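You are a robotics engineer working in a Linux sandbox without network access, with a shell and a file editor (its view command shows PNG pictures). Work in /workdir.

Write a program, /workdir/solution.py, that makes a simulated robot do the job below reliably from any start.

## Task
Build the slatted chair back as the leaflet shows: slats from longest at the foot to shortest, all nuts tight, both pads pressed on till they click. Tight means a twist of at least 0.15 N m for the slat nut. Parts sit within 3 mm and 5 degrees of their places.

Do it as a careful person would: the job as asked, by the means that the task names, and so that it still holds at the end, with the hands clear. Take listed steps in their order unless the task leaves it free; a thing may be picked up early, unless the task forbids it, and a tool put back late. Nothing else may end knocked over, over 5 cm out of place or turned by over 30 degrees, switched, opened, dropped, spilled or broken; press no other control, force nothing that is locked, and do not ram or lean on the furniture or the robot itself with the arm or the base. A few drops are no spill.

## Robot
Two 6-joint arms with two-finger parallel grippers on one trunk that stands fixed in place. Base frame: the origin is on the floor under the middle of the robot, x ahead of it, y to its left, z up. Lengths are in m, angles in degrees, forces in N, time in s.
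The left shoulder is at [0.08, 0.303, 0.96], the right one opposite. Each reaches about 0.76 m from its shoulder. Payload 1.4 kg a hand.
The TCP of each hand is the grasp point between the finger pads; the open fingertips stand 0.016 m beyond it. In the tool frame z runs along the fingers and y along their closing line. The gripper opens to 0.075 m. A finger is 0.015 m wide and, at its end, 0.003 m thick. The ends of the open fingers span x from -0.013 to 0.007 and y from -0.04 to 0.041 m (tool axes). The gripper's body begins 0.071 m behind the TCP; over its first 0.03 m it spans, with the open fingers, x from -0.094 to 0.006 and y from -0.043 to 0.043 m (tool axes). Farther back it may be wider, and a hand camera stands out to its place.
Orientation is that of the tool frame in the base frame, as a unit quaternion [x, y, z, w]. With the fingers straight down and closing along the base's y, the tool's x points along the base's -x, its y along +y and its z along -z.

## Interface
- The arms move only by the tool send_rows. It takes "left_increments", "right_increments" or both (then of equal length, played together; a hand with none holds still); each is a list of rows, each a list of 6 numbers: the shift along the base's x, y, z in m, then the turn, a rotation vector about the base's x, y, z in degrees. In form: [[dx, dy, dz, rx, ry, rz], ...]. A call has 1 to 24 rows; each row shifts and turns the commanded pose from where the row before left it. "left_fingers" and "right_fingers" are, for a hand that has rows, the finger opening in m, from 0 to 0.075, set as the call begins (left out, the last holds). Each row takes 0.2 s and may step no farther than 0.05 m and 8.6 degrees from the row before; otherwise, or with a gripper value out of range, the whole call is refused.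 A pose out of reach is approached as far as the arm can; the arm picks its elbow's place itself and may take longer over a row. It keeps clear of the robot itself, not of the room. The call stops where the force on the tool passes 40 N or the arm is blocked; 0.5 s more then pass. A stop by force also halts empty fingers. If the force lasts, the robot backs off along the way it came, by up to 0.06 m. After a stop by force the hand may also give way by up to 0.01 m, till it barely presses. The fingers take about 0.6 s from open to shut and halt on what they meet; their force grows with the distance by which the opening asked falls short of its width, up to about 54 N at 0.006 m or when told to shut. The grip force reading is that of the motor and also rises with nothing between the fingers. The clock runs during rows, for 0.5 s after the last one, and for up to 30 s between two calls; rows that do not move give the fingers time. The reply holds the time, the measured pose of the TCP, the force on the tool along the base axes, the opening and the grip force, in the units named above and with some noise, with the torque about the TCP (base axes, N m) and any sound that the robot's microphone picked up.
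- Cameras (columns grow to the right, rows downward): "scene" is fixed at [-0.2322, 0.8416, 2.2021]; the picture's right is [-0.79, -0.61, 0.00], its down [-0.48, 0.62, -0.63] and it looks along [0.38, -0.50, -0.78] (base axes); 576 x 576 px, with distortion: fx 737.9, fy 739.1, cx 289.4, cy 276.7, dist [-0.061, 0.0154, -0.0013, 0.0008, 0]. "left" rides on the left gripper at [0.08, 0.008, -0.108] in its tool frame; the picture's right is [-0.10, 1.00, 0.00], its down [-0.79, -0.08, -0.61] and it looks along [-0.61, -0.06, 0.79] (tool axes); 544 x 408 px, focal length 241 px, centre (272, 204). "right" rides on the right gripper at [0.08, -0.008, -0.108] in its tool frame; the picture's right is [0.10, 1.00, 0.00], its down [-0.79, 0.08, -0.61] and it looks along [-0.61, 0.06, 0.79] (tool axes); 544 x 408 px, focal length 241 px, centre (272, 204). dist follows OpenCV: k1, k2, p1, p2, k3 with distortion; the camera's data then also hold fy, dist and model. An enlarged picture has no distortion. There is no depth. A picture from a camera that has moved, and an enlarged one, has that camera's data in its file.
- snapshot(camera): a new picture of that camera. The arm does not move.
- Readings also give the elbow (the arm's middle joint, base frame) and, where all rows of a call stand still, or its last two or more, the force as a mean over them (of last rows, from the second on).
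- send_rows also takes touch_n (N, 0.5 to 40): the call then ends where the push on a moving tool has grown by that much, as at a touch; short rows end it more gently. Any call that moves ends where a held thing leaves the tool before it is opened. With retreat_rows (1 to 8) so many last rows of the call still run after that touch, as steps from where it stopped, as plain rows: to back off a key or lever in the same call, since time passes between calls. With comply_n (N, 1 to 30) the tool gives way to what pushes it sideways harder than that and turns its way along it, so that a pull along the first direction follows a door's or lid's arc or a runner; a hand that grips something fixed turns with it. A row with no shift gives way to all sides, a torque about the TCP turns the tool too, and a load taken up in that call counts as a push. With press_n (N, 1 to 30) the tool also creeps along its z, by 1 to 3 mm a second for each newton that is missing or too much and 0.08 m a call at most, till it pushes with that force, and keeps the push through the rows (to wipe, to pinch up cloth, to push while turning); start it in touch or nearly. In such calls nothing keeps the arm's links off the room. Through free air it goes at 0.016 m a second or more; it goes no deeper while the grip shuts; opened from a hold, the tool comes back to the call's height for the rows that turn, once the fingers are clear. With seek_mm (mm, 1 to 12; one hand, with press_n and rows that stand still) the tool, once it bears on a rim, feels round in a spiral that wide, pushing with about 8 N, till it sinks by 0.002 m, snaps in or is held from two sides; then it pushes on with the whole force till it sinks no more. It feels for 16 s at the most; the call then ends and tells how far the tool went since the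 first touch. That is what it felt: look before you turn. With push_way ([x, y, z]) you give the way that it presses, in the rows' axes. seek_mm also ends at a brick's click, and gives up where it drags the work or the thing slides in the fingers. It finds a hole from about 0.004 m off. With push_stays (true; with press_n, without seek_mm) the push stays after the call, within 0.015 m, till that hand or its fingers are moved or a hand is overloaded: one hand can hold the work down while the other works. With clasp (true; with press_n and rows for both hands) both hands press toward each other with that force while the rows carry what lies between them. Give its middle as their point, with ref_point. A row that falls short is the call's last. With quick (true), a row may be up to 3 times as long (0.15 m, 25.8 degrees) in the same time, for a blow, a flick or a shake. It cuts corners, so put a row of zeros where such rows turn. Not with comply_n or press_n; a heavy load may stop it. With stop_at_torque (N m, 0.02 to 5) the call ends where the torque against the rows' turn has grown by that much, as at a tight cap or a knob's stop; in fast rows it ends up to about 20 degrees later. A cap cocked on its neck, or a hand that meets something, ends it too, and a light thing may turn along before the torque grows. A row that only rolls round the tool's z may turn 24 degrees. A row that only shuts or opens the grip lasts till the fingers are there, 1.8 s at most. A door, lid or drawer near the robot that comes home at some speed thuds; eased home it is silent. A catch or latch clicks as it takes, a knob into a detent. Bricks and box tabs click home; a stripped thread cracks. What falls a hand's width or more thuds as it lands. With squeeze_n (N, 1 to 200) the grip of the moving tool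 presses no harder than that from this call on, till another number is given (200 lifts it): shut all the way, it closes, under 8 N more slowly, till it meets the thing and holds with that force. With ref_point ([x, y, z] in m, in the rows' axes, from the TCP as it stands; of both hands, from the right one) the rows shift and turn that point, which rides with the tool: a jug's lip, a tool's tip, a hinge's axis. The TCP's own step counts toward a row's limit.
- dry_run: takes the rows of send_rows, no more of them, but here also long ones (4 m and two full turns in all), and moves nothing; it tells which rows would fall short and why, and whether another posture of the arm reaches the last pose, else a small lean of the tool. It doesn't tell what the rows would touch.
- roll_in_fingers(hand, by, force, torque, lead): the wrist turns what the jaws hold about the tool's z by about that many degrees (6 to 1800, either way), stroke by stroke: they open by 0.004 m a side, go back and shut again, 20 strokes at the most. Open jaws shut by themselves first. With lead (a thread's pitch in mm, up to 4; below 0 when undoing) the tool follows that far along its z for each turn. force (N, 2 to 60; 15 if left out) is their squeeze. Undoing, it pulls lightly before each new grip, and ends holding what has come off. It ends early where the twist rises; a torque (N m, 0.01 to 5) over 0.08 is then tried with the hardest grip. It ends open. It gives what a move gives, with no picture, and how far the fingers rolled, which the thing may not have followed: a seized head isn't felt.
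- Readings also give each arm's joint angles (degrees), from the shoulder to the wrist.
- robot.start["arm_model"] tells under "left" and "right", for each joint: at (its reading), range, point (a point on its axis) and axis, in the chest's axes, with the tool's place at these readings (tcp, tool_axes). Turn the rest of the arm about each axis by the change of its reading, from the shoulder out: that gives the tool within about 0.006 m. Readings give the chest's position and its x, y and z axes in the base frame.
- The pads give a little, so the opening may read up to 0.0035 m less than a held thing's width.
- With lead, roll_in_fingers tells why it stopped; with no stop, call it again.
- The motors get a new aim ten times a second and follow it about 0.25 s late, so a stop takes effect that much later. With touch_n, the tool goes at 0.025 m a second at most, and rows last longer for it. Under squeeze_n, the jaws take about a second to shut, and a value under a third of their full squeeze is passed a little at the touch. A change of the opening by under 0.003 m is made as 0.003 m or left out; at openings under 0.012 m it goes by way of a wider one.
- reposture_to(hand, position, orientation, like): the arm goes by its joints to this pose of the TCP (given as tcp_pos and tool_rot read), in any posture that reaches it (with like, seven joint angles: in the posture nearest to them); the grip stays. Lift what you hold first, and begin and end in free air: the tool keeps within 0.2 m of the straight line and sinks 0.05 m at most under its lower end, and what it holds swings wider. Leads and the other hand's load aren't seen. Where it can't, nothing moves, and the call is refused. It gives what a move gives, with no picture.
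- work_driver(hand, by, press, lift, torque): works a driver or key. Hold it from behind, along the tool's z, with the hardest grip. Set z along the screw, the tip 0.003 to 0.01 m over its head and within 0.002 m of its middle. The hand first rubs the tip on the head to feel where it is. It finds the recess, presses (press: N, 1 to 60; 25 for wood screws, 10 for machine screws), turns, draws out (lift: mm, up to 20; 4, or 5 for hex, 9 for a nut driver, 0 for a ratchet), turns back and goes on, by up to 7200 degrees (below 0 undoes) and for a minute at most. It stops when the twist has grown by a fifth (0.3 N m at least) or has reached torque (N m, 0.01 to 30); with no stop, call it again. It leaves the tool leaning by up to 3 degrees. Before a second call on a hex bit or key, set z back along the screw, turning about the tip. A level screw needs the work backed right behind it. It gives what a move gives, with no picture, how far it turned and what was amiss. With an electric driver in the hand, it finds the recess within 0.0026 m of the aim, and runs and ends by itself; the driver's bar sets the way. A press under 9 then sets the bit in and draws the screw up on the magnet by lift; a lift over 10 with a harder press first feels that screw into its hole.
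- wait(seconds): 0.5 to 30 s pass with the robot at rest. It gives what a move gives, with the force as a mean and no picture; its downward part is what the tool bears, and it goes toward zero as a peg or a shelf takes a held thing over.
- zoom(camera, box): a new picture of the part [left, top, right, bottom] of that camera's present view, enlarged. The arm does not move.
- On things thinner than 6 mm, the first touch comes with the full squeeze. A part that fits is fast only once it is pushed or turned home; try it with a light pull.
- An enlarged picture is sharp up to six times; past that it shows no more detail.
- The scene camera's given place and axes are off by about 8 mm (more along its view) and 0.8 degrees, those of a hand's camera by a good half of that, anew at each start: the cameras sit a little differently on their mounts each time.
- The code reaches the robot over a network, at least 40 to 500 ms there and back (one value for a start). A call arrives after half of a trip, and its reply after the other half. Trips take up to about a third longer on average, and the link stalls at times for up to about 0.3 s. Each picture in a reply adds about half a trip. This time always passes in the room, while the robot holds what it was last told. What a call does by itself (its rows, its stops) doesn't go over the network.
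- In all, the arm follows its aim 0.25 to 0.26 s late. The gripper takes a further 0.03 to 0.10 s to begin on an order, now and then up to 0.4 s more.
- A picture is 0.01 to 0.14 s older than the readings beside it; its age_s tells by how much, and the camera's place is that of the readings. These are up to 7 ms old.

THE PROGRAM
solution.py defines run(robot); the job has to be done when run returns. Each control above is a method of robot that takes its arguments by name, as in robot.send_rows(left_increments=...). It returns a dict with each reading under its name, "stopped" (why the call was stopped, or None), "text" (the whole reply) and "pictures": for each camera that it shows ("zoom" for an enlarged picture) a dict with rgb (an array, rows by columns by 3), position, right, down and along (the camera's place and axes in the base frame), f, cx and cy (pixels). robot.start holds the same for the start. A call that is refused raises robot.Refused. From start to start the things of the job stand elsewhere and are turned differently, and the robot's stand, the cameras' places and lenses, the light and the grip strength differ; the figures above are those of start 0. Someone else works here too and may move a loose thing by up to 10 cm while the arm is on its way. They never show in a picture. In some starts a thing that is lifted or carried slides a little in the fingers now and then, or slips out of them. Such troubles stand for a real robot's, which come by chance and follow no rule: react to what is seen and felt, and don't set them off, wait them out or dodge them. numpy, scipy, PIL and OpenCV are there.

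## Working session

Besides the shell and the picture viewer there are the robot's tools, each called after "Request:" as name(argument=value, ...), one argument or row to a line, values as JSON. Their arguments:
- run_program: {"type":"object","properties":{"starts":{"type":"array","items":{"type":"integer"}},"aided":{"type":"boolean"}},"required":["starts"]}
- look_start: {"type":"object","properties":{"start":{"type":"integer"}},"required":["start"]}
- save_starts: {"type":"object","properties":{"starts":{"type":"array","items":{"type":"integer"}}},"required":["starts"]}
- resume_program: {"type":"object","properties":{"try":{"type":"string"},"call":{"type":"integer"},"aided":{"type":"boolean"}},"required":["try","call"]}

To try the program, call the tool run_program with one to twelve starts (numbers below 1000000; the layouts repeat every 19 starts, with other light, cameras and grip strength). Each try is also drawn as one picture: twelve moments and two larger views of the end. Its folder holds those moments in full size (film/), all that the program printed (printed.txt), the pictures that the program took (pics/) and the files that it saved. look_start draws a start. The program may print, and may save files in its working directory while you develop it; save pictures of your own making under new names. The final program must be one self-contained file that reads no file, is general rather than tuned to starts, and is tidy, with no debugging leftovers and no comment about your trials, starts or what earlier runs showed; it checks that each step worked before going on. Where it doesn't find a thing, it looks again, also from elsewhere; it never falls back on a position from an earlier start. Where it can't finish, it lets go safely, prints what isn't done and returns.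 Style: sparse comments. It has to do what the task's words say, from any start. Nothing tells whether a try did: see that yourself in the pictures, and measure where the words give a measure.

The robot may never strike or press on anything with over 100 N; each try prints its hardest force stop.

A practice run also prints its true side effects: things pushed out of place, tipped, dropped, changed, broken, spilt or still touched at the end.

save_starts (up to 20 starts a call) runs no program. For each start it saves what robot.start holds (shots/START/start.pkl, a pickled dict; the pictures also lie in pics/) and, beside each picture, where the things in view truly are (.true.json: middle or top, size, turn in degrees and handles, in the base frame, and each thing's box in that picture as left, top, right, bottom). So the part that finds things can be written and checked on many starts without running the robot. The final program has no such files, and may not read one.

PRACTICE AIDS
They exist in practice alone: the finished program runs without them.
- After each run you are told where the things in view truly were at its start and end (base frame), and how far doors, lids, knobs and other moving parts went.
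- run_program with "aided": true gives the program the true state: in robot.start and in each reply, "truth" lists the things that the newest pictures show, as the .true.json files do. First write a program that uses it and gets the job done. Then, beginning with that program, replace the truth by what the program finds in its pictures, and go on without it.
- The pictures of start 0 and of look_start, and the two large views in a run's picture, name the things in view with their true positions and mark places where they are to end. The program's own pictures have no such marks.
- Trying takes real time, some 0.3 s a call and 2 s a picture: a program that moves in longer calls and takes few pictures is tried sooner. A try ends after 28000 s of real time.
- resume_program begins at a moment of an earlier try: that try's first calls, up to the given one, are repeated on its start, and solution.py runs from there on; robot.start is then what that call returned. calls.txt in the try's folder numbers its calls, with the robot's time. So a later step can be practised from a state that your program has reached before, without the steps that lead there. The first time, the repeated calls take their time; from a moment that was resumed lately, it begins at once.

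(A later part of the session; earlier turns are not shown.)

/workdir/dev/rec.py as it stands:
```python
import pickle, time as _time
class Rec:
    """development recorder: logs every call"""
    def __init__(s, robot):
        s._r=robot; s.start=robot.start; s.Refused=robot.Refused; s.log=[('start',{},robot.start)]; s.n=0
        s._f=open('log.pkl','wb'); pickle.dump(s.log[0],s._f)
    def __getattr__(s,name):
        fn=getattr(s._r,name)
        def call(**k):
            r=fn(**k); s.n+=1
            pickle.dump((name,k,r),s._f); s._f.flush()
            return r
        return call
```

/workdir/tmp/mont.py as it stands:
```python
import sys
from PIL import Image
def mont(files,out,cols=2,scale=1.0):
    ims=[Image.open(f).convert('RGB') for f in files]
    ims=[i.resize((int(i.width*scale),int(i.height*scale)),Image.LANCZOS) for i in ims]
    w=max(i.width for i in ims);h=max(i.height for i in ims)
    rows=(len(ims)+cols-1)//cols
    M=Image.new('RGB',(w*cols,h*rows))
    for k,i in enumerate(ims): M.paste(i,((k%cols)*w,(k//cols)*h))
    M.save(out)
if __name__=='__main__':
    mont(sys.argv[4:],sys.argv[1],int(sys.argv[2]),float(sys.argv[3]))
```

```bash
cd /workdir; ls runs; R=$(ls -d runs/* | tail -1); ls $R $R/pics | head -100 | tr '\n' ' '; cat $R/printed.txt | cut -c1-260
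```

```text
002_start0
003_start0
runs/003_start0: calls.txt film film.png log.pkl pics printed.txt solution.py  runs/003_start0/pics: 000_left.json 000_left.png 000_right.json 000_right.png 000_scene.json 000_scene.png 063_left.json 063_left.png 064_zoom.json 064_zoom.png 066_zoom.json 066_zoom.png 068_left.json 068_left.png 069_zoom.json 069_zoom.png 071_zoom.json 071_zoom.png 073_left.json 073_left.png 074_zoom.json 074_zoom.png 075_zoom.json 075_zoom.png 078_left.json 078_left.png 080_right.json 080_right.png 081_zoom.json 081_zoom.png 082_zoom.json 082_zoom.png 085_right.json 085_right.png 086_zoom.json 086_zoom.png 087_zoom.json 087_zoom.png 090_right.json 090_right.png 091_zoom.json 091_zoom.png 092_zoom.json 092_zoom.png 094_right.json 094_right.png 096_zoom.json 096_zoom.png 097_zoom.json 097_zoom.png 099_right.json 099_right.png 101_zoom.json 101_zoom.png 102_zoom.json 102_zoom.png 105_right.json 105_right.png 106_zoom.json 106_zoom.png 107_zoom.json 107_zoom.png time: 1.0
left_tcp_pos: [0.3146, 0.3519, 0.9553]
left_tool_rot: [-0.004, 1.0, 0.003, -0.008]
left_ft_force: [-0.2, 0.3, 0.1]
left_mean force: [-0.1, -0.27, -0.18]
left_torque: [-0.01, -0.02, 0.01]
left_gripper_width: 0.075
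left_gripper_force: 0.0
left_joint angles: [-9.7, 7.8, 0.0, 102.1, 71.0, 90.4, -9.2]
left_elbow: [0.115, 0.309, 1.2221]
right_tcp_pos: [0.1915, -0.6248, 0.9596]
right_tool_rot: [0.006, 1.0, -0.007, 0.0]
right_ft_force: [-0.8, -0.7, 0.2]
right_mean force: [0.16, 0.09, 0.2]
right_torque: [0.01, 0.0, 0.0]
right_gripper_width: 0.075
right_gripper_force: 0.0
right_joint angles: [-61.5, 21.0, 0.0, 84.3, 74.0, 90.4, -60.8]
right_elbow: [0.1151, -0.401, 1.207]
left joints allow a turn about the tool's z of: [110.0, -130.0]
chest position: [0.0001, 0.0002, 0.9599]
chest axes: [[1.0, 0.0, 0.0], [0.0, 1.0, 0.0], [0.0, 0.0, 1.0]] dict_keys(['stopped', 'text', 'time', 'left_tcp_pos', 'left_tool_rot', 'left_ft_force', 'left_mean force', 'left_torque', 'left_gripper_width', 'left_gripper_force', 'left_joint angles', 'left_elb
[0.3146, 0.3519, 0.9553] 2.1
[0.3146, 0.3519, 0.9553] 3.2
[0.001, 0, 0] [0.3146, 0.3517, 0.9552] [-0.8, -0.2, 0.0] [-9.7, 7.8, 0.0, 102.0, 71.0, 90.4, -9.2] 4.3
[0.001, 0, 0] [0.3147, 0.3516, 0.9552] [-2.1, -0.2, -1.1] [-9.6, 7.8, 0.0, 102.0, 71.0, 90.4, -9.2] 5.4
[0.001, 0, 0] [0.316, 0.3517, 0.955] [-2.1, -0.2, -1.1] [-9.6, 8.1, 0.0, 101.7, 71.0, 90.4, -9.2] 6.6
[0.001, 0, 0] [0.318, 0.352, 0.955] [-1.6, 0.5, -0.3] [-9.6, 8.5, 0.0, 101.3, 71.0, 90.4, -9.2] 7.7
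[0.001, 0, 0] [0.3213, 0.3527, 0.955] [-3.2, -0.8, -0.3] [-9.6, 9.1, 0.0, 100.6, 71.0, 90.4, -9.1] 8.8
[0.001, 0, 0] [0.3237, 0.3526, 0.955] [-1.4, 0.6, -1.3] [-9.5, 9.6, 0.0, 100.0, 71.0, 90.4, -9.1] 9.9
[0.001, 0, 0] [0.325, 0.3526, 0.9548] [-1.3, -0.5, -0.2] [-9.5, 9.9, 0.0, 99.7, 71.0, 90.4, -9.1] 11.0
[0.001, 0, 0] [0.3276, 0.3532, 0.9546] [-1.9, 0.1, -0.8] [-9.5, 10.3, 0.0, 99.1, 71.1, 90.4, -9.1] 12.1
[0, 0.001, 0] [0.3283, 0.3536, 0.9548] [-2.5, -0.2, -1.4] [-9.6, 10.5, 0.0, 98.9, 71.1, 90.4, -9.1] 13.3
[0, 0.001, 0] [0.3287, 0.355, 0.9551] [-2.5, -0.2, -0.6] [-9.8, 10.6, 0.0, 98.8, 71.1, 90.4, -9.2] 14.4
[0, 0.001, 0] [0.3288, 0.3554, 0.9552] [-1.6, -1.1, -0.9] [-9.8, 10.6, 0.0, 98.7, 71.1, 90.4, -9.2] 15.5
[0, 0.001, 0] [0.3286, 0.3574, 0.9555] [-2.0, 0.6, -1.1] [-10.3, 10.6, 0.0, 98.7, 71.2, 90.5, -9.6] 16.6
[0, 0.001, 0] [0.3285, 0.359, 0.9555] [-1.7, 0.2, -0.4] [-10.6, 10.7, 0.0, 98.5, 71.2, 90.5, -9.9] 17.7
[0, 0.001, 0] [0.3287, 0.3608, 0.9555] [-2.8, -0.7, -0.8] [-10.9, 10.8, 0.0, 98.4, 71.3, 90.5, -10.2] 18.9
[0, 0.001, 0] [0.3287, 0.3628, 0.956] [-1.8, -0.1, -0.6] [-11.2, 10.8, 0.0, 98.3, 71.3, 90.5, -10.6] 20.0
[0, 0.001, 0] [0.3285, 0.3648, 0.9556] [-1.9, -1.3, -1.6] [-11.6, 11.0, 0.0, 98.2, 71.3, 90.5, -10.9] 21.1
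[0, 0, 0.001] [0.3286, 0.365, 0.9567] [-2.5, -0.7, 0.0] [-11.6, 11.0, 0.0, 97.9, 71.6, 90.5, -11.0] 22.2
[0, 0, 0.001] [0.3289, 0.3654, 0.9589] [-1.9, -1.5, -0.7] [-11.6, 11.0, 0.0, 97.4, 72.1, 90.5, -11.0] 23.3
[0, 0, 0.001] [0.3293, 0.3656, 0.9613] [-0.9, 0.1, -0.3] [-11.7, 11.0, 0.0, 96.9, 72.5, 90.5, -11.0] 24.5
[0, 0, 0.001] [0.3291, 0.3655, 0.9625] [-2.1, -1.2, -0.3] [-11.7, 11.0, 0.0, 96.6, 72.9, 90.5, -11.0] 25.6
[0, 0, 0.001] [0.3287, 0.3656, 0.9648] [-2.2, -0.6, -0.9] [-11.7, 11.0, 0.0, 96.1, 73.5, 90.5, -11.1] 26.7
[0, 0, 0.001] [0.3284, 0.3656, 0.966] [-0.8, -0.5, -1.2] [-11.7, 11.0, 0.0, 95.9, 73.9, 90.5, -11.1] 27.8
[0, 0, 0.001] [0.3287, 0.3655, 0.9678] [-1.7, 0.1, -1.1] [-11.7, 11.0, 0.0, 95.4, 74.3, 90.5, -11.1] 28.9
[0, 0, 0.001] [0.3289, 0.366, 0.9701] [-1.4, -1.5, -1.1] [-11.7, 11.0, 0.0, 94.9, 74.7, 90.5, -11.1] 30.1
[-0.001, 0, 0] [0.3286, 0.366, 0.9703] [0.4, -0.8, 0.7] [-11.7, 11.0, 0.0, 94.9, 74.8, 90.5, -11.1] 31.2
[-0.001, 0, 0] [0.3285, 0.3665, 0.9703] [0.7, -1.8, -0.5] [-11.8, 11.0, 0.0, 94.9, 74.8, 90.5, -11.2] 32.3
[-0.001, 0, 0] [0.3285, 0.3665, 0.9703] [0.5, 1.4, 0.8] [-11.8, 10.9, 0.0, 94.9, 74.8, 90.5, -11.2] 33.4
[-0.001, 0, 0] [0.3267, 0.3667, 0.9689] [1.5, -0.1, 0.2] [-11.9, 10.9, 0.0, 95.3, 74.8, 90.5, -11.3] 34.5
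[-0.001, 0, 0] [0.3245, 0.3662, 0.9686] [2.3, 0.0, 0.9] [-11.9, 10.6, 0.0, 95.8, 74.8, 90.5, -11.3] 35.7
[-0.001, 0, 0] [0.3234, 0.3669, 0.9692] [2.6, 0.3, 1.6] [-12.1, 10.3, 0.0, 96.0, 74.8, 90.5, -11.4] 36.9
[-0.001, 0, 0] [0.3209, 0.3667, 0.969] [2.7, 1.0, 0.8] [-12.1, 9.8, 0.0, 96.6, 74.8, 90.5, -11.5] 38.0
[-0.001, 0, 0] [0.3183, 0.3661, 0.969] [2.0, 0.7, 0.4] [-12.2, 9.4, 0.0, 97.1, 74.7, 90.5, -11.5] 39.1
[0, -0.001, 0] [0.3175, 0.3658, 0.9691] [2.0, 0.3, 0.8] [-12.1, 9.2, 0.0, 97.3, 74.7, 90.5, -11.5] 40.2
[0, -0.001, 0] [0.3173, 0.3649, 0.9689] [2.8, -0.2, 0.5] [-11.9, 9.2, 0.0, 97.5, 74.7, 90.5, -11.5] 41.4
[0, -0.001, 0] [0.3172, 0.3642, 0.9697] [1.7, 1.2, 0.5] [-11.8, 9.0, 0.0, 97.5, 74.8, 90.5, -11.4] 42.5
[0, -0.001, 0] [0.3174, 0.3625, 0.9699] [2.6, 0.6, 0.8] [-11.5, 9.0, 0.0, 97.5, 74.7, 90.5, -11.2] 43.6
[0, -0.001, 0] [0.3172, 0.3602, 0.9697] [2.0, 1.4, -0.2] [-11.1, 8.8, 0.0, 97.7, 74.7, 90.5, -10.8] 44.7
[0, -0.001, 0] [0.3165, 0.3582, 0.9693] [1.4, 0.8, 1.3] [-10.8, 8.7, 0.0, 97.9, 74.7, 90.5, -10.4] 45.8
[0, -0.001, 0] [0.3167, 0.3566, 0.9696] [1.9, 0.3, 1.1] [-10.5, 8.6, 0.0, 97.9, 74.7, 90.4, -10.1] 46.9
[0, -0.001, 0] [0.3167, 0.3552, 0.9693] [2.2, 0.0, -0.8] [-10.2, 8.6, 0.0, 97.9, 74.7, 90.4, -9.8] 48.0
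[0, 0, -0.001] [0.3155, 0.3543, 0.9682] [2.0, 1.0, 0.0] [-10.1, 8.6, 0.0, 98.4, 74.6, 90.4, -9.6] 49.2
[0, 0, -0.001] [0.3153, 0.3541, 0.966] [3.0, -0.2, 0.2] [-10.1, 8.5, 0.0, 98.9, 74.2, 90.4, -9.6] 50.3
[0, 0, -0.001] [0.3147, 0.3539, 0.9633] [1.8, 1.1, 0.2] [-10.1, 8.5, 0.0, 99.5, 73.7, 90.4, -9.6] 51.4
[0, 0, -0.001] [0.3158, 0.3538, 0.9629] [1.1, 0.4, 1.2] [-10.0, 8.5, 0.0, 99.6, 73.3, 90.4, -9.6] 52.5
[0, 0, -0.001] [0.3149, 0.3537, 0.9599] [0.7, 1.7, 0.0] [-10.0, 8.5, 0.0, 100.3, 72.8, 90.4, -9.6] 53.6
[0, 0, -0.001] [0.3155, 0.354, 0.9593] [1.5, 0.7, 1.2] [-10.0, 8.5, 0.0, 100.4, 72.4, 90.4, -9.6] 54.8
[0, 0, -0.001] [0.3151, 0.3537, 0.9572] [1.9, 1.0, -0.2] [-10.0, 8.5, 0.0, 100.9, 72.0, 90.4, -9.6] 55.9
[0, 0, -0.001] [0.3155, 0.3538, 0.956] [1.8, 0.7, 0.7] [-10.0, 8.5, 0.0, 101.2, 71.7, 90.4, -9.6] 57.0
left go [0.431 0.128 0.83 ] err [-4.  -0.7  3. ] [-0.3 -0.6 -0.8] None [-2.7, 0.9, 0.1] [22.9, 43.9, 0.0, 77.5, 58.0, 89.9, 22.0] 59.9
left go [0.431 0.128 0.84 ] err [ -1.8   1.2 -12.9] [0.6 1.1 3.1] None [2.1, -1.6, -0.1] [30.0, 42.3, 0.0, 81.9, 56.9, 89.9, -56.9] 65.3
left go [0.37  0.128 0.82 ] err [-1.4  2.7  3.9] [ 0.5  0.8 -2.6] None [1.7, -1.0, -0.6] [34.8, 31.3, 0.0, 101.4, 48.4, 90.0, -57.8] 68.5
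left go [0.37 0.3  0.9 ] err [ 3.5 -5.6 -6. ] [ 2.1  0.7 -1.3] None [0.0, 0.6, -1.5] [2.0, 22.0, 0.0, 98.2, 60.6, 92.0, 0.8] 74.1
right go [ 0.431 -0.474  0.8  ] err [-2.8  1.6  3.9] [0.2 0.  1. ] None [-2.2, 1.5, 0.3] [-22.7, 47.1, 0.0, 78.9, 54.1, 89.7, -23.8] 77.8
right go [ 0.494 -0.41   0.8  ] err [ 8.2 -1.8  1.4] [-0.1 -1.9 -0.1] None [-1.7, 1.4, -0.3] [-13.1, 58.3, 0.0, 58.2, 61.6, 89.6, -12.9] 81.4
right go [ 0.568 -0.382  0.81 ] err [-19.3 -14.4  -2.6] [-0.3 -3.3 -0.3] None [-1.7, 1.2, -0.1] [-10.4, 76.6, 0.0, 20.6, 79.5, 89.7, -10.0] 84.6
right go [ 0.431 -0.17   0.82 ] err [-17.4  -0.5 -13.7] [-0.6  5.5  0.6] None [2.1, 1.7, -0.9] [17.7, 46.1, 0.0, 81.5, 57.8, 88.9, 17.1] 89.2
right go [ 0.431 -0.17   0.82 ] err [-2.6 -1.9  0.7] [ 0.2  2.1 -3.5] None [2.5, 0.7, -0.4] [24.4, 39.2, 0.0, 88.8, 53.8, 88.9, -62.1] 94.6
right go [ 0.431 -0.05   0.83 ] err [ 4.9  3.6 13.4] [-0.  -1.7  3.4] None [-4.4, -2.7, -1.0] [31.7, 54.6, 0.0, 55.6, 68.4, 90.9, 28.2] 100.0
time: 100.0
left_tcp_pos: [0.374, 0.2946, 0.8967]
left_tool_rot: [0.002, 1.0, 0.018, -0.004]
left_ft_force: [0.6, -1.0, -0.3]
left_torque: [-0.02, 0.01, 0.01]
left_gripper_width: 0.075
left_gripper_force: 0.1
left_joint angles: [1.9, 21.7, 0.0, 97.9, 60.9, 92.1, 1.6]
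left_elbow: [0.178, 0.2962, 1.2052]
right_tcp_pos: [0.4359, -0.0464, 0.8434]
right_tool_rot: [-0.03, 0.999, 0.0, 0.015]
right_ft_force: [-4.4, -2.7, -1.0]
right_torque: [0.04, -0.01, 0.03]
right_gripper_width: 0.0
right_gripper_force: 38.6
right_joint angles: [31.7, 54.6, 0.0, 55.6, 68.4, 90.9, 28.2]
right_elbow: [0.2599, -0.176, 1.1131]
right joints allow a turn about the tool's z of: [90.0, -150.0]
chest position: [0.0001, 0.0002, 0.9599]
chest axes: [[1.0, 0.0, 0.0], [0.0, 1.0, 0.0], [0.0, 0.0, 1.0]]
```

```bash
cd /workdir; P=runs/003_start0/pics; python3 tmp/mont.py tmp/a.png 3 1 $P/063_left.png $P/064_zoom.png $P/066_zoom.png $P/068_left.png $P/069_zoom.png $P/071_zoom.png $P/073_left.png $P/074_zoom.png $P/075_zoom.png; python3 tmp/mont.py tmp/b.png 3 1 $P/080_right.png $P/081_zoom.png $P/082_zoom.png $P/085_right.png $P/086_zoom.png $P/087_zoom.png $P/090_right.png $P/091_zoom.png $P/092_zoom.png;  python3 tmp/mont.py tmp/c.png 3 1 $P/094_right.png $P/096_zoom.png $P/097_zoom.png $P/099_right.png $P/101_zoom.png $P/102_zoom.png $P/105_right.png $P/106_zoom.png $P/107_zoom.png
```

```text
(no output)
```

View /workdir/tmp/a.png

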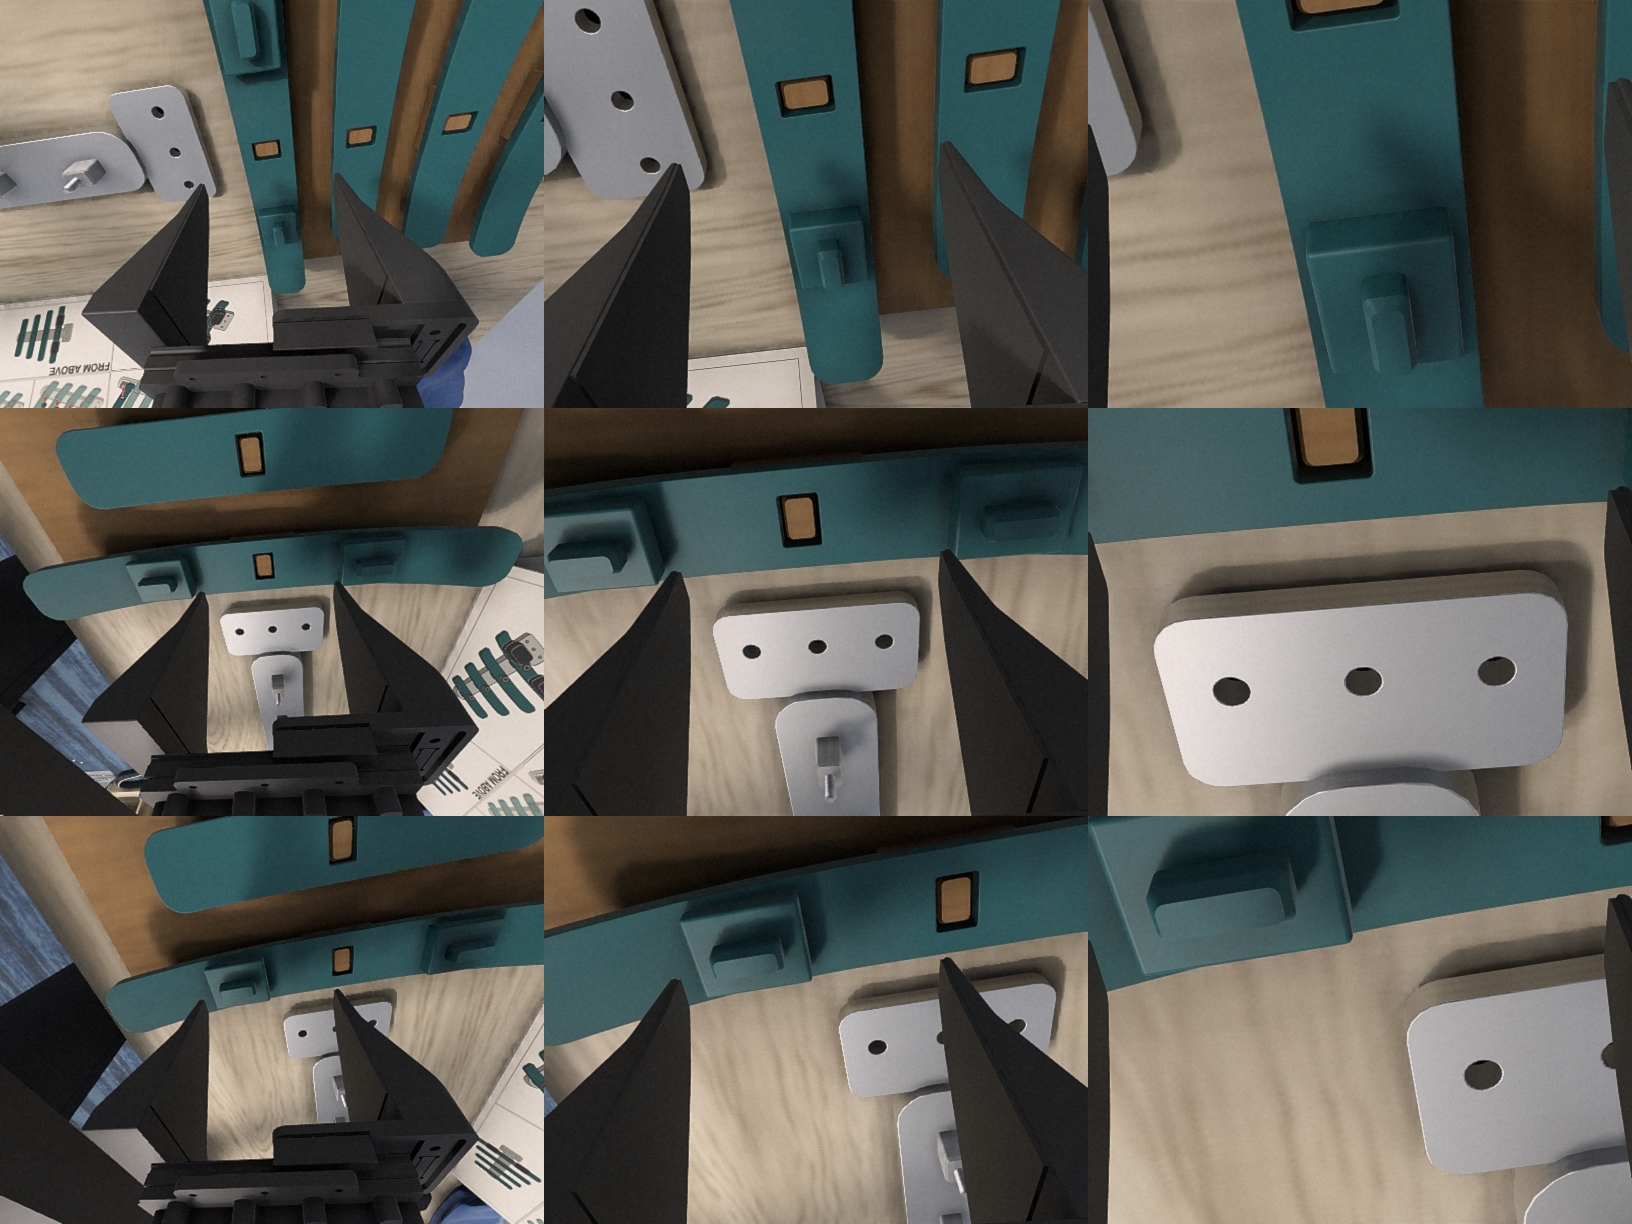

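View /workdir/tmp/b.png

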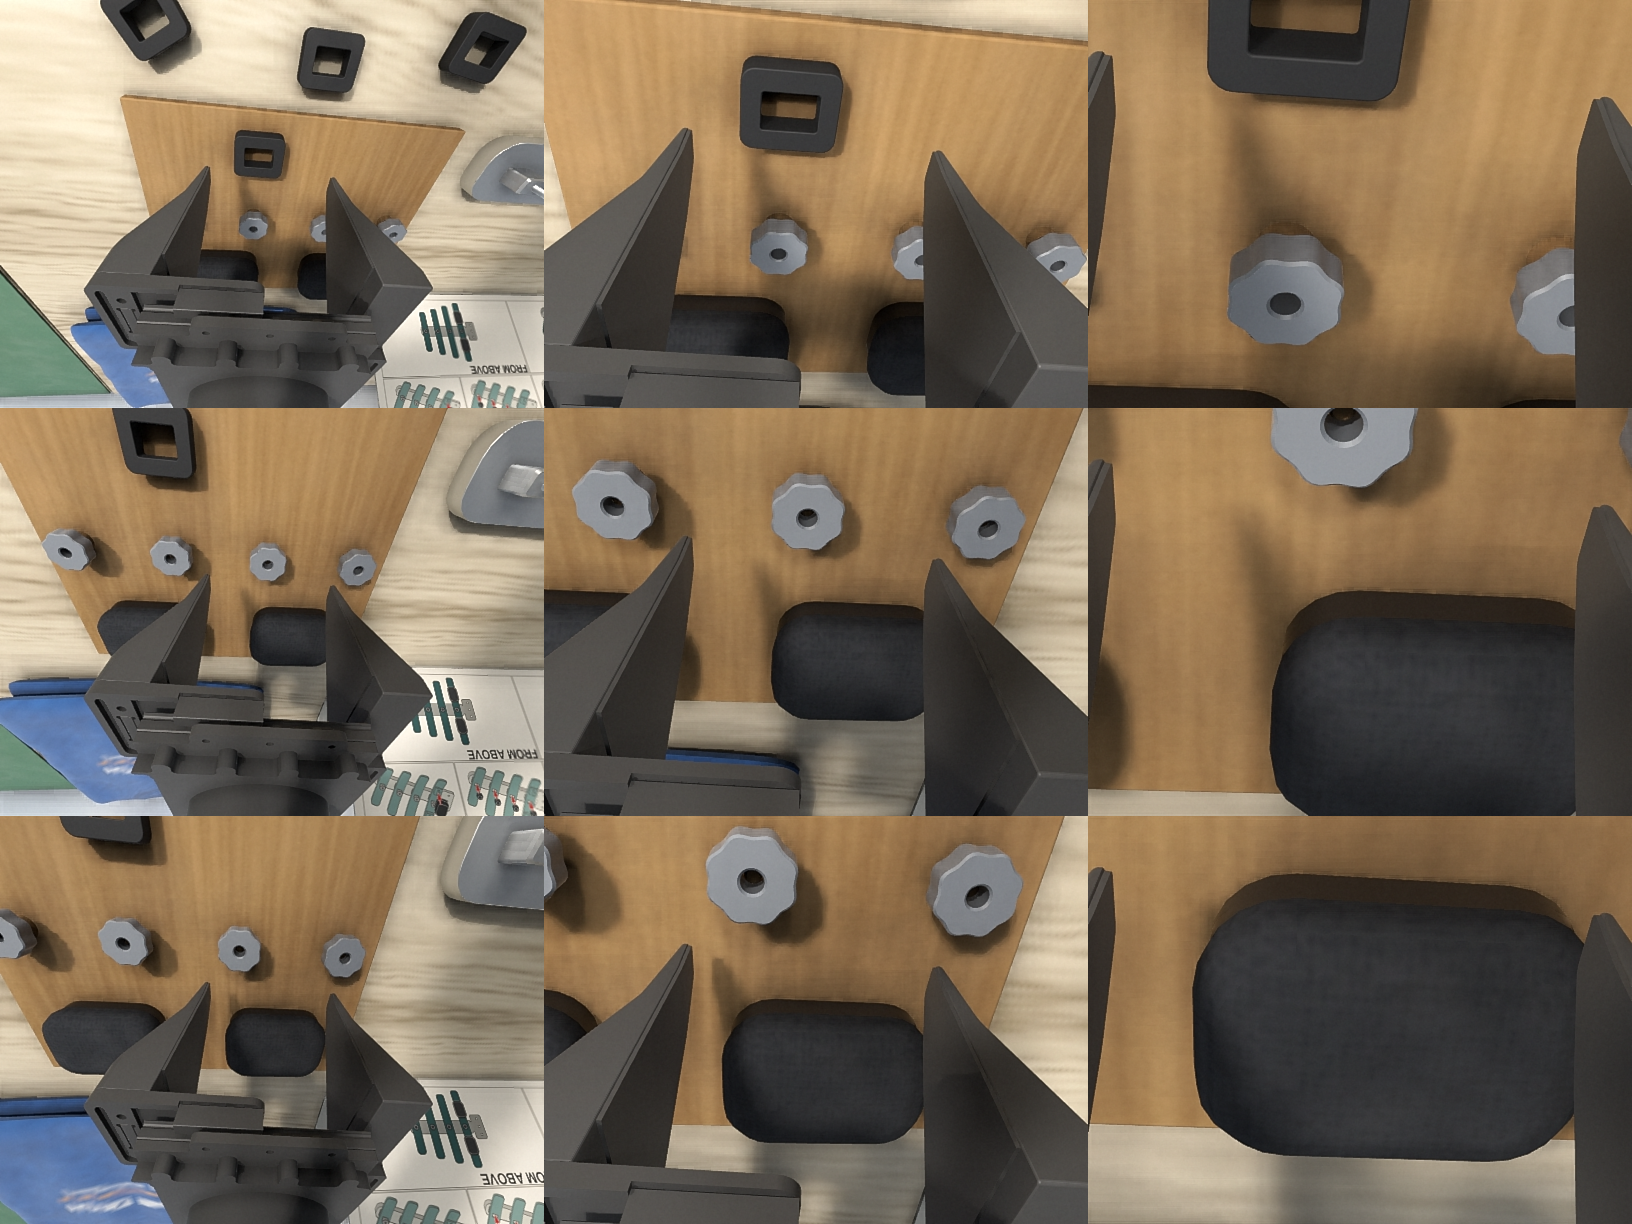

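View /workdir/tmp/c.png

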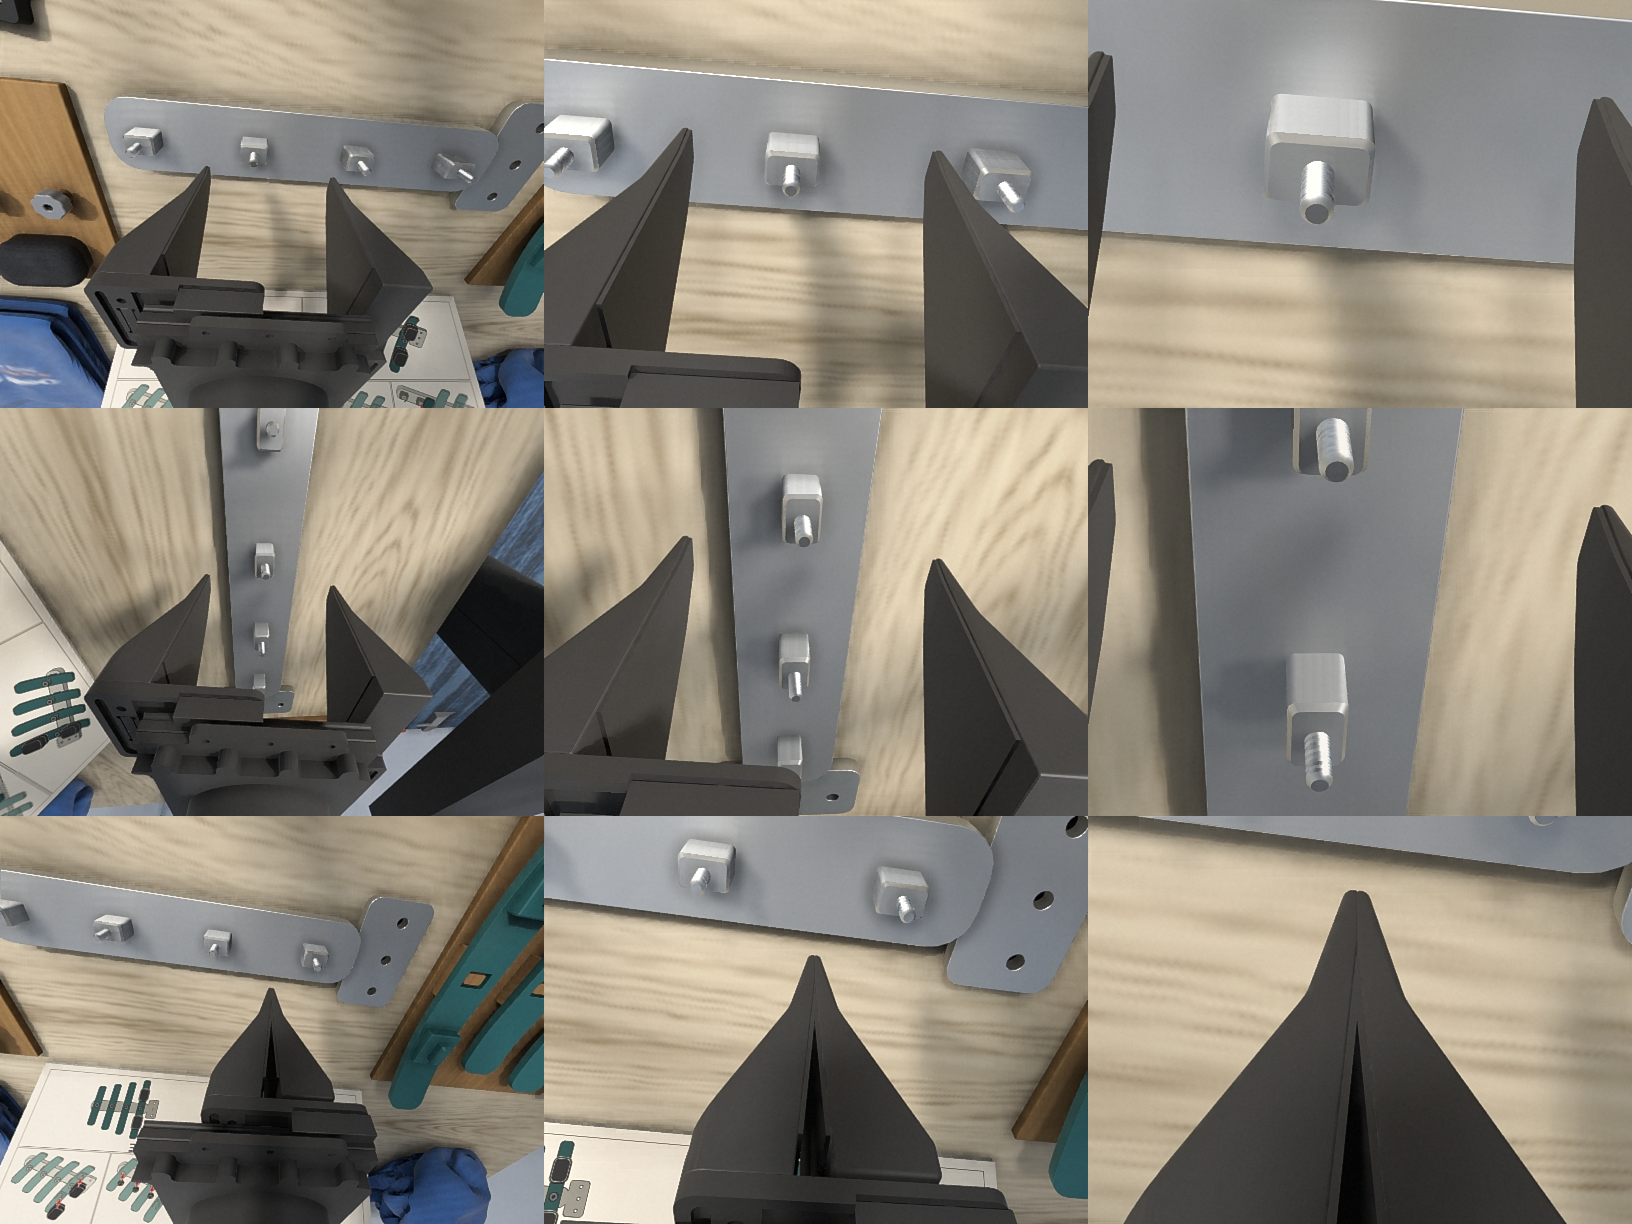

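```bash
cd /workdir; cat > dev/util.py <<'EOF'
import pickle,glob,numpy as np
def rundir(n):
    return sorted(glob.glob(f'/workdir/runs/{int(n):03d}_*'))[0]
def load(n):
    f=open(rundir(n)+'/log.pkl','rb'); L=[]
    while True:
        try: L.append(pickle.load(f))
        except EOFError: break
    return L
EOF
python3 - <<'EOF'
import sys; sys.path.insert(0,'dev')
from util import *
from scipy.spatial.transform import Rotation as Rot
np.set_printoptions(precision=4,suppress=True,linewidth=150)
import scipy,cv2; print(np.__version__,scipy.__version__,cv2.__version__,sys.version)
L=load(3)
def fk(m,q):
    R=np.eye(3);t=np.zeros(3);P=[];A=[]
    for j in range(7):
        a=np.array(m['axis'][j]);p=np.array(m['point'][j])
        P.append(R@p+t);A.append(R@a)
        if not a.any(): continue
        Rj=Rot.from_rotvec(a/np.linalg.norm(a)*np.radians(q[j]-m['at'][j])).as_matrix()
        t=R@(p-Rj@p)+t; R=R@Rj
    return R@np.array(m['tcp'])+t+[0,0,.96],R@np.array(m['tool_axes']).T,np.array(P),np.array(A)
for h in('left','right'):
    m=L[0][2]['arm_model'][h]
    for n,k,r in L:
        if n=='send_rows' and h+'_increments' in k and r['time']>58:
            p,R,_,_=fk(m,r[h+'_joint angles'])
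            print(h,(p-r[h+'_tcp_pos'])*1000,(Rot.from_matrix(R)*Rot.from_quat(r[h+'_tool_rot']).inv()).as_rotvec(degrees=True))
    for s in (0,1,5):
        m=pickle.load(open(f'shots/{s}/start.pkl','rb'))['arm_model'][h]
        p,R,P,A=fk(m,[0,0,0,90,90,90,0]); print(s,p,R.ravel())
    print(np.c_[P,A])
for n,k,r in L:
    if n=='snapshot':
        h=k['camera'];pic=r['pictures'][h]
        print(list(r.keys())[:6]); 
        last=rr
        R=Rot.from_quat(last[h+'_tool_rot']).as_matrix()
        print(R.T@(pic['position']-np.array(last[h+'_tcp_pos'])),R.T@pic['right'],R.T@pic['along'],pic['f'])
    elif n=='send_rows': rr=r
EOF
```

```text
2.3.5 1.16.1 4.12.0 3.13.15 (main, Aug  5 2026, 12:25:43) [GCC 15.3.0]
left [-0.295  -0.382   0.1402] [ 0.0215  0.0579 -0.0954]
left [ 0.2198 -0.2228  0.2494] [-0.0741 -0.064   0.0256]
left [-0.0346  0.2177 -0.1617] [ 0.1242  0.1058 -0.0045]
left [-0.0375 -0.1239 -0.1513] [-0.0441  0.0645  0.0509]
0 [0.281  0.3    1.0438] [-1.     -0.0001 -0.     -0.      1.     -0.      0.     -0.     -1.    ]
1 [0.2811 0.2999 1.0437] [-1.     -0.0001 -0.     -0.0001  1.     -0.0001 -0.     -0.0001 -1.    ]
5 [0.281  0.3    1.0437] [-1.      0.0001  0.      0.0001  1.      0.     -0.0001  0.0001 -1.    ]
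[[ 0.06    0.3    -0.0409  0.      0.     -1.    ]
 [ 0.08    0.3     0.      0.0001  1.      0.    ]
 [ 0.08    0.3     0.      0.      0.      0.    ]
 [ 0.08    0.3     0.264   0.0001  1.     -0.    ]
 [ 0.325   0.3     0.324   0.0001  1.     -0.    ]
 [ 0.3645  0.3     0.25    1.     -0.0001  0.0001]
 [ 0.3249  0.3     0.2147 -0.     -0.      1.    ]]
right [-0.0261  0.0718  0.0349] [ 0.0868 -0.0329  0.0676]
right [-0.3148  0.0647  0.0802] [ 0.0797 -0.0003 -0.0782]
right [-0.1728 -0.1575  0.2374] [ 0.0575  0.0143 -0.0467]
right [ 0.1271  0.3265 -0.1715] [ 0.0106 -0.0253 -0.0267]
right [ 0.3269 -0.0511  0.0797] [ 0.0371 -0.0115 -0.0327]
right [-0.1124 -0.1333 -0.2031] [-0.0781  0.051   0.0469]
0 [ 0.281  -0.3     1.0437] [-1.      0.      0.0001  0.      1.      0.0001 -0.0001  0.     -1.    ]
1 [ 0.281  -0.3     1.0437] [-1.     -0.0001 -0.     -0.0001  1.      0.      0.0001  0.     -1.    ]
5 [ 0.2811 -0.3     1.0437] [-1.     -0.      0.     -0.      1.     -0.0001 -0.     -0.     -1.    ]
[[ 0.06   -0.3    -0.0409  0.      0.      1.    ]
 [ 0.08   -0.3    -0.     -0.0001  1.      0.    ]
 [ 0.08   -0.3    -0.      0.      0.      0.    ]
 [ 0.08   -0.3     0.264  -0.0001  1.      0.    ]
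 [ 0.325  -0.3     0.324  -0.0001  1.     -0.    ]
 [ 0.3646 -0.3     0.25   -1.0001 -0.0001 -0.    ]
 [ 0.3251 -0.3     0.2147  0.     -0.0001 -1.    ]]
['stopped', 'text', 'taken', 'truth', 'pictures']
[ 0.0798  0.0064 -0.108 ] [-0.0917  0.9958 -0.0004] [-0.61   -0.0558  0.7905] 241.3
['stopped', 'text', 'taken', 'truth', 'pictures']
[ 0.0796  0.0112 -0.1079] [-0.1185  0.9929 -0.0066] [-0.6108 -0.0677  0.789 ] 241.3
['stopped', 'text', 'taken', 'truth', 'pictures']
[ 0.0779  0.01   -0.1062] [-0.0952  0.9952 -0.021 ] [-0.6193 -0.0427  0.7841] 241.3
['stopped', 'text', 'taken', 'truth', 'pictures']
[ 0.0804  0.0065 -0.1086] [-0.0839  0.9965  0.0008] [-0.6056 -0.0516  0.794 ] 241.3
['stopped', 'text', 'taken', 'truth', 'pictures']
[ 0.0794 -0.0073 -0.1081] [0.0911 0.9958 0.0007] [-0.611   0.0555  0.7897] 241.3
['stopped', 'text', 'taken', 'truth', 'pictures']
[ 0.0823 -0.0068 -0.1101] [ 0.0892  0.996  -0.0043] [-0.598   0.0569  0.7996] 241.3
['stopped', 'text', 'taken', 'truth', 'pictures']
[ 0.0821 -0.008  -0.1106] [ 0.0944  0.9955 -0.003 ] [-0.5987  0.0592  0.7988] 241.3
['stopped', 'text', 'taken', 'truth', 'pictures']
[ 0.0802 -0.0065 -0.1074] [0.0846 0.9964 0.0004] [-0.6128  0.0516  0.7886] 241.3
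['stopped', 'text', 'taken', 'truth', 'pictures']
[ 0.08   -0.011  -0.1078] [0.1218 0.9926 0.0035] [-0.608   0.072   0.7906] 241.3
['stopped', 'text', 'taken', 'truth', 'pictures']
[ 0.0811 -0.0069 -0.1087] [0.0832 0.9966 0.0026] [-0.6063  0.0484  0.7937] 241.3
```

```bash
cd /workdir; cat > dev/kin.py <<'EOF'
import numpy as np
from scipy.spatial.transform import Rotation as Rot

def rot(v):
    return Rot.from_rotvec(v).as_matrix()

def rotvec(R):
    return Rot.from_matrix(R).as_rotvec()

def pose(R=np.eye(3), p=(0, 0, 0)):
    T = np.eye(4)
    T[:3, :3], T[:3, 3] = R, p
    return T

def inv(T):
    return pose(T[:3, :3].T, -T[:3, :3].T @ T[:3, 3])

def down(yaw=0, tilt=0):
    return rot([0, 0, np.radians(yaw)]) @ rot([0, np.radians(180 - tilt), 0])

class Chain:
    def __init__(s, start, hand):
        m = start['arm_model'][hand]
        used = [j for j in range(7) if np.any(m['axis'][j])]
        s.used = used
        s.at = np.radians(m['at'])[used]
        s.lo, s.hi = np.radians(m['range'])[used].T
        s.point = np.array(m['point'])[used] + np.round(start['chest position'], 3)
        s.axis = np.array(m['axis'])[used]
        s.axis /= np.linalg.norm(s.axis, axis=1)[:, None]
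        s.tool = pose(Rot.from_matrix(np.array(m['tool_axes']).T).as_matrix(), np.array(m['tcp']) + np.round(start['chest position'], 3))
    def fk(s, q, full=False):
        R, t, P, A = np.eye(3), np.zeros(3), [], []
        for p, a, Rj in zip(s.point, s.axis, rot(s.axis * (q - s.at)[:, None])):
            P.append(R @ p + t); A.append(R @ a)
            t, R = R @ (p - Rj @ p) + t, R @ Rj
        T = pose(R, t) @ s.tool
        if not full: return T
        P, A = np.array(P), np.array(A)
        return T, np.vstack([np.cross(A, T[:3, 3] - P).T, A.T]), P, A
    def ik(s, T, q):
        q = np.array(q, float)
        for _ in range(60):
            F, J, _, _ = s.fk(q, True)
            e = np.r_[T[:3, 3] - F[:3, 3], rotvec(T[:3, :3] @ F[:3, :3].T)]
            if np.abs(e).max() < 1e-6: return q, True
            d = J.T @ np.linalg.solve(J @ J.T + 1e-6 * np.eye(6), e)
            q = np.clip(q + d * min(1, 0.3 / np.abs(d).max()), s.lo, s.hi)
        return q, False
EOF
cat > dev/e2.py <<'EOF'
def run(robot):
    robot=Rec(robot); last=[robot.start]
    rng=np.random.default_rng(1)
    sp=[t for t in robot.start['truth'] if t['name']=='backrest spine'][0]['centre']
    def read(h): return pose(Rot.from_quat(last[0][h+'_tool_rot']).as_matrix(),last[0][h+'_tcp_pos'])
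    cmd={h:read(h) for h in('left','right')}
    def go(h,T,**k):
        d=T[:3,3]-cmd[h][:3,3]; w=np.degrees(rotvec(T[:3,:3]@cmd[h][:3,:3].T))
        n=min(20,int(max(np.linalg.norm(d)/0.04,np.linalg.norm(w)/8))+1)
        last[0]=robot.send_rows(**{h+'_increments':[(np.r_[d,w]/n).tolist()]*n+[[0]*6]*4},**k); cmd[h]=T
    go('left',pose(down(),[.3,.4,.96]))
    for h,sg in(('right',-1),('left',1)):
        ch=Chain(robot.start,h); q=ch.at; k=0
        go(h,pose(down(),[sp[0]-.05,sp[1]+sg*.1,.93]))
        while k<40:
            p=np.array([sp[0]+rng.uniform(-.1,.06),sp[1]+rng.uniform(-.2,.22)+(.08 if h=='left' else -.04),rng.uniform(.85,.92)])
            R=down(rng.uniform(-100,100),rng.uniform(-5,30))@rot([np.radians(rng.uniform(-8,8)),0,0])
            T=pose(R,p); q2,ok=ch.ik(T,q)
            if not ok or q2[2]<np.radians(15) or abs(q2[5])>1.9 or np.linalg.norm(rotvec(R@cmd[h][:3,:3].T))>2.2: continue
            c=p+R@[.08,0,-.108]; a=R@[-.55,0,.83]; g=c+a*(.75-c[2])/a[2]
            if abs(g[0]-sp[0])>.09 or abs(g[1]-sp[1])>.2: continue
            q=q2;k+=1
            go(h,T,**{h+'_fingers':0.0 if k%4 else .075}); robot.snapshot(camera=h)
            if k%2==0: robot.zoom(camera=h,box=[136,40,408,244])
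        go(h,pose(down(),[.3,sg*.4,.96]))
EOF
cat dev/rec.py dev/kin.py dev/e2.py > solution.py
```

```text
(no output)
```

Request:
run_program(
  starts=[0,12],
  aided=true,
)

```text
start 0: the program ran to its end; ended at 344 s after 205 calls; force stops 0; side effects: none; picture: runs/004_start0/film.png
truly, at the start (base frame, m): backrest spine middle [0.431, -0.107, 0.764], turned -90.0 degrees; rubber buffer middle [0.367, -0.435, 0.746], turned -90.0 degrees; extra long slat middle [0.431, 0.128, 0.778], turned -90.0 degrees; rubber buffer middle [0.357, -0.541, 0.746], turned -58.0 degrees; long slat middle [0.431, 0.338, 0.774], turned -90.0 degrees; rubber buffer middle [0.431, -0.474, 0.755], turned -90.0 degrees; medium slat middle [0.431, 0.268, 0.772], turned -90.0 degrees; rubber buffer middle [0.35, -0.339, 0.746], turned 82.0 degrees; short slat middle [0.431, 0.198, 0.769], turned -90.0 degrees; slat nut middle [0.494, -0.346, 0.762], turned -90.0 degrees; slat nut middle [0.494, -0.41, 0.762], turned -90.0 degrees; slat nut middle [0.494, -0.474, 0.762], turned -90.0 degrees; slat nut middle [0.494, -0.538, 0.762], turned -90.0 degrees; lumbar pad middle [0.568, -0.382, 0.763], turned 0.0 degrees; lumbar pad middle [0.568, -0.502, 0.763], turned 0.0 degrees; slat board middle [0.431, 0.233, 0.753], turned -90.0 degrees
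truly, at the end (base frame, m): backrest spine middle [0.431, -0.107, 0.764], turned -90.0 degrees; rubber buffer middle [0.367, -0.435, 0.746], turned -90.0 degrees; extra long slat middle [0.431, 0.128, 0.778], turned -90.0 degrees; rubber buffer middle [0.357, -0.541, 0.746], turned -58.0 degrees; long slat middle [0.431, 0.338, 0.774], turned -90.0 degrees; rubber buffer middle [0.431, -0.474, 0.755], turned -90.0 degrees; medium slat middle [0.431, 0.268, 0.772], turned -90.0 degrees; rubber buffer middle [0.35, -0.339, 0.746], turned 82.0 degrees; short slat middle [0.431, 0.198, 0.769], turned -90.0 degrees; slat nut middle [0.494, -0.346, 0.762], turned -90.0 degrees; slat nut middle [0.494, -0.41, 0.762], turned -90.0 degrees; slat nut middle [0.494, -0.474, 0.762], turned -90.0 degrees; slat nut middle [0.494, -0.538, 0.762], turned -90.0 degrees; lumbar pad middle [0.568, -0.382, 0.763], turned 0.0 degrees; lumbar pad middle [0.568, -0.502, 0.763], turned 0.0 degrees; buffer board middle [0.506, -0.442, 0.751], turned -90.0 degrees

start 12: the program ran to its end; ended at 257 s after 205 calls; force stops 0; side effects: none; picture: runs/004_start12/film.png
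truly, at the start (base frame, m): backrest spine middle [0.395, -0.072, 0.764], turned -90.0 degrees; rubber buffer middle [0.312, -0.371, 0.746], turned 12.0 degrees; extra long slat middle [0.395, 0.163, 0.778], turned -90.0 degrees; rubber buffer middle [0.346, -0.312, 0.746], turned 100.0 degrees; long slat middle [0.395, 0.373, 0.774], turned -90.0 degrees; rubber buffer middle [0.352, -0.433, 0.752], turned 17.0 degrees; medium slat middle [0.395, 0.303, 0.772], turned -90.0 degrees; rubber buffer middle [0.395, -0.503, 0.755], turned -90.0 degrees; short slat middle [0.395, 0.233, 0.769], turned -90.0 degrees; slat nut middle [0.458, -0.311, 0.762], turned -90.0 degrees; slat nut middle [0.458, -0.375, 0.762], turned -90.0 degrees; slat nut middle [0.458, -0.439, 0.762], turned -90.0 degrees; slat nut middle [0.458, -0.503, 0.762], turned -90.0 degrees; lumbar pad middle [0.532, -0.347, 0.763], turned 0.0 degrees; lumbar pad middle [0.532, -0.467, 0.763], turned 0.0 degrees; slat board middle [0.395, 0.268, 0.753], turned -90.0 degrees
truly, at the end (base frame, m): backrest spine middle [0.395, -0.072, 0.764], turned -90.0 degrees; rubber buffer middle [0.312, -0.371, 0.746], turned 12.0 degrees; extra long slat middle [0.395, 0.163, 0.778], turned -90.0 degrees; rubber buffer middle [0.346, -0.312, 0.746], turned 100.0 degrees; long slat middle [0.395, 0.373, 0.774], turned -90.0 degrees; rubber buffer middle [0.352, -0.433, 0.752], turned 17.0 degrees; medium slat middle [0.395, 0.303, 0.772], turned -90.0 degrees; rubber buffer middle [0.395, -0.503, 0.755], turned -90.0 degrees; short slat middle [0.395, 0.233, 0.769], turned -90.0 degrees; slat nut middle [0.458, -0.311, 0.762], turned -90.0 degrees; slat nut middle [0.458, -0.375, 0.762], turned -90.0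 degrees; slat nut middle [0.458, -0.439, 0.762], turned -90.0 degrees; slat nut middle [0.458, -0.503, 0.762], turned -90.0 degrees; lumbar pad middle [0.532, -0.347, 0.763], turned 0.0 degrees; lumbar pad middle [0.532, -0.467, 0.763], turned 0.0 degrees; slat board middle [0.395, 0.268, 0.753], turned -90.0 degrees
```

```bash
cd /workdir; ls runs; P=runs/004_start0/pics; python3 tmp/mont.py tmp/a.png 4 0.7 $(ls $P/*_right.png | sed -n '2,9p') $(ls $P/*_left.png | sed -n '2,9p')
```

```text
002_start0
003_start0
004_start0
004_start12
```

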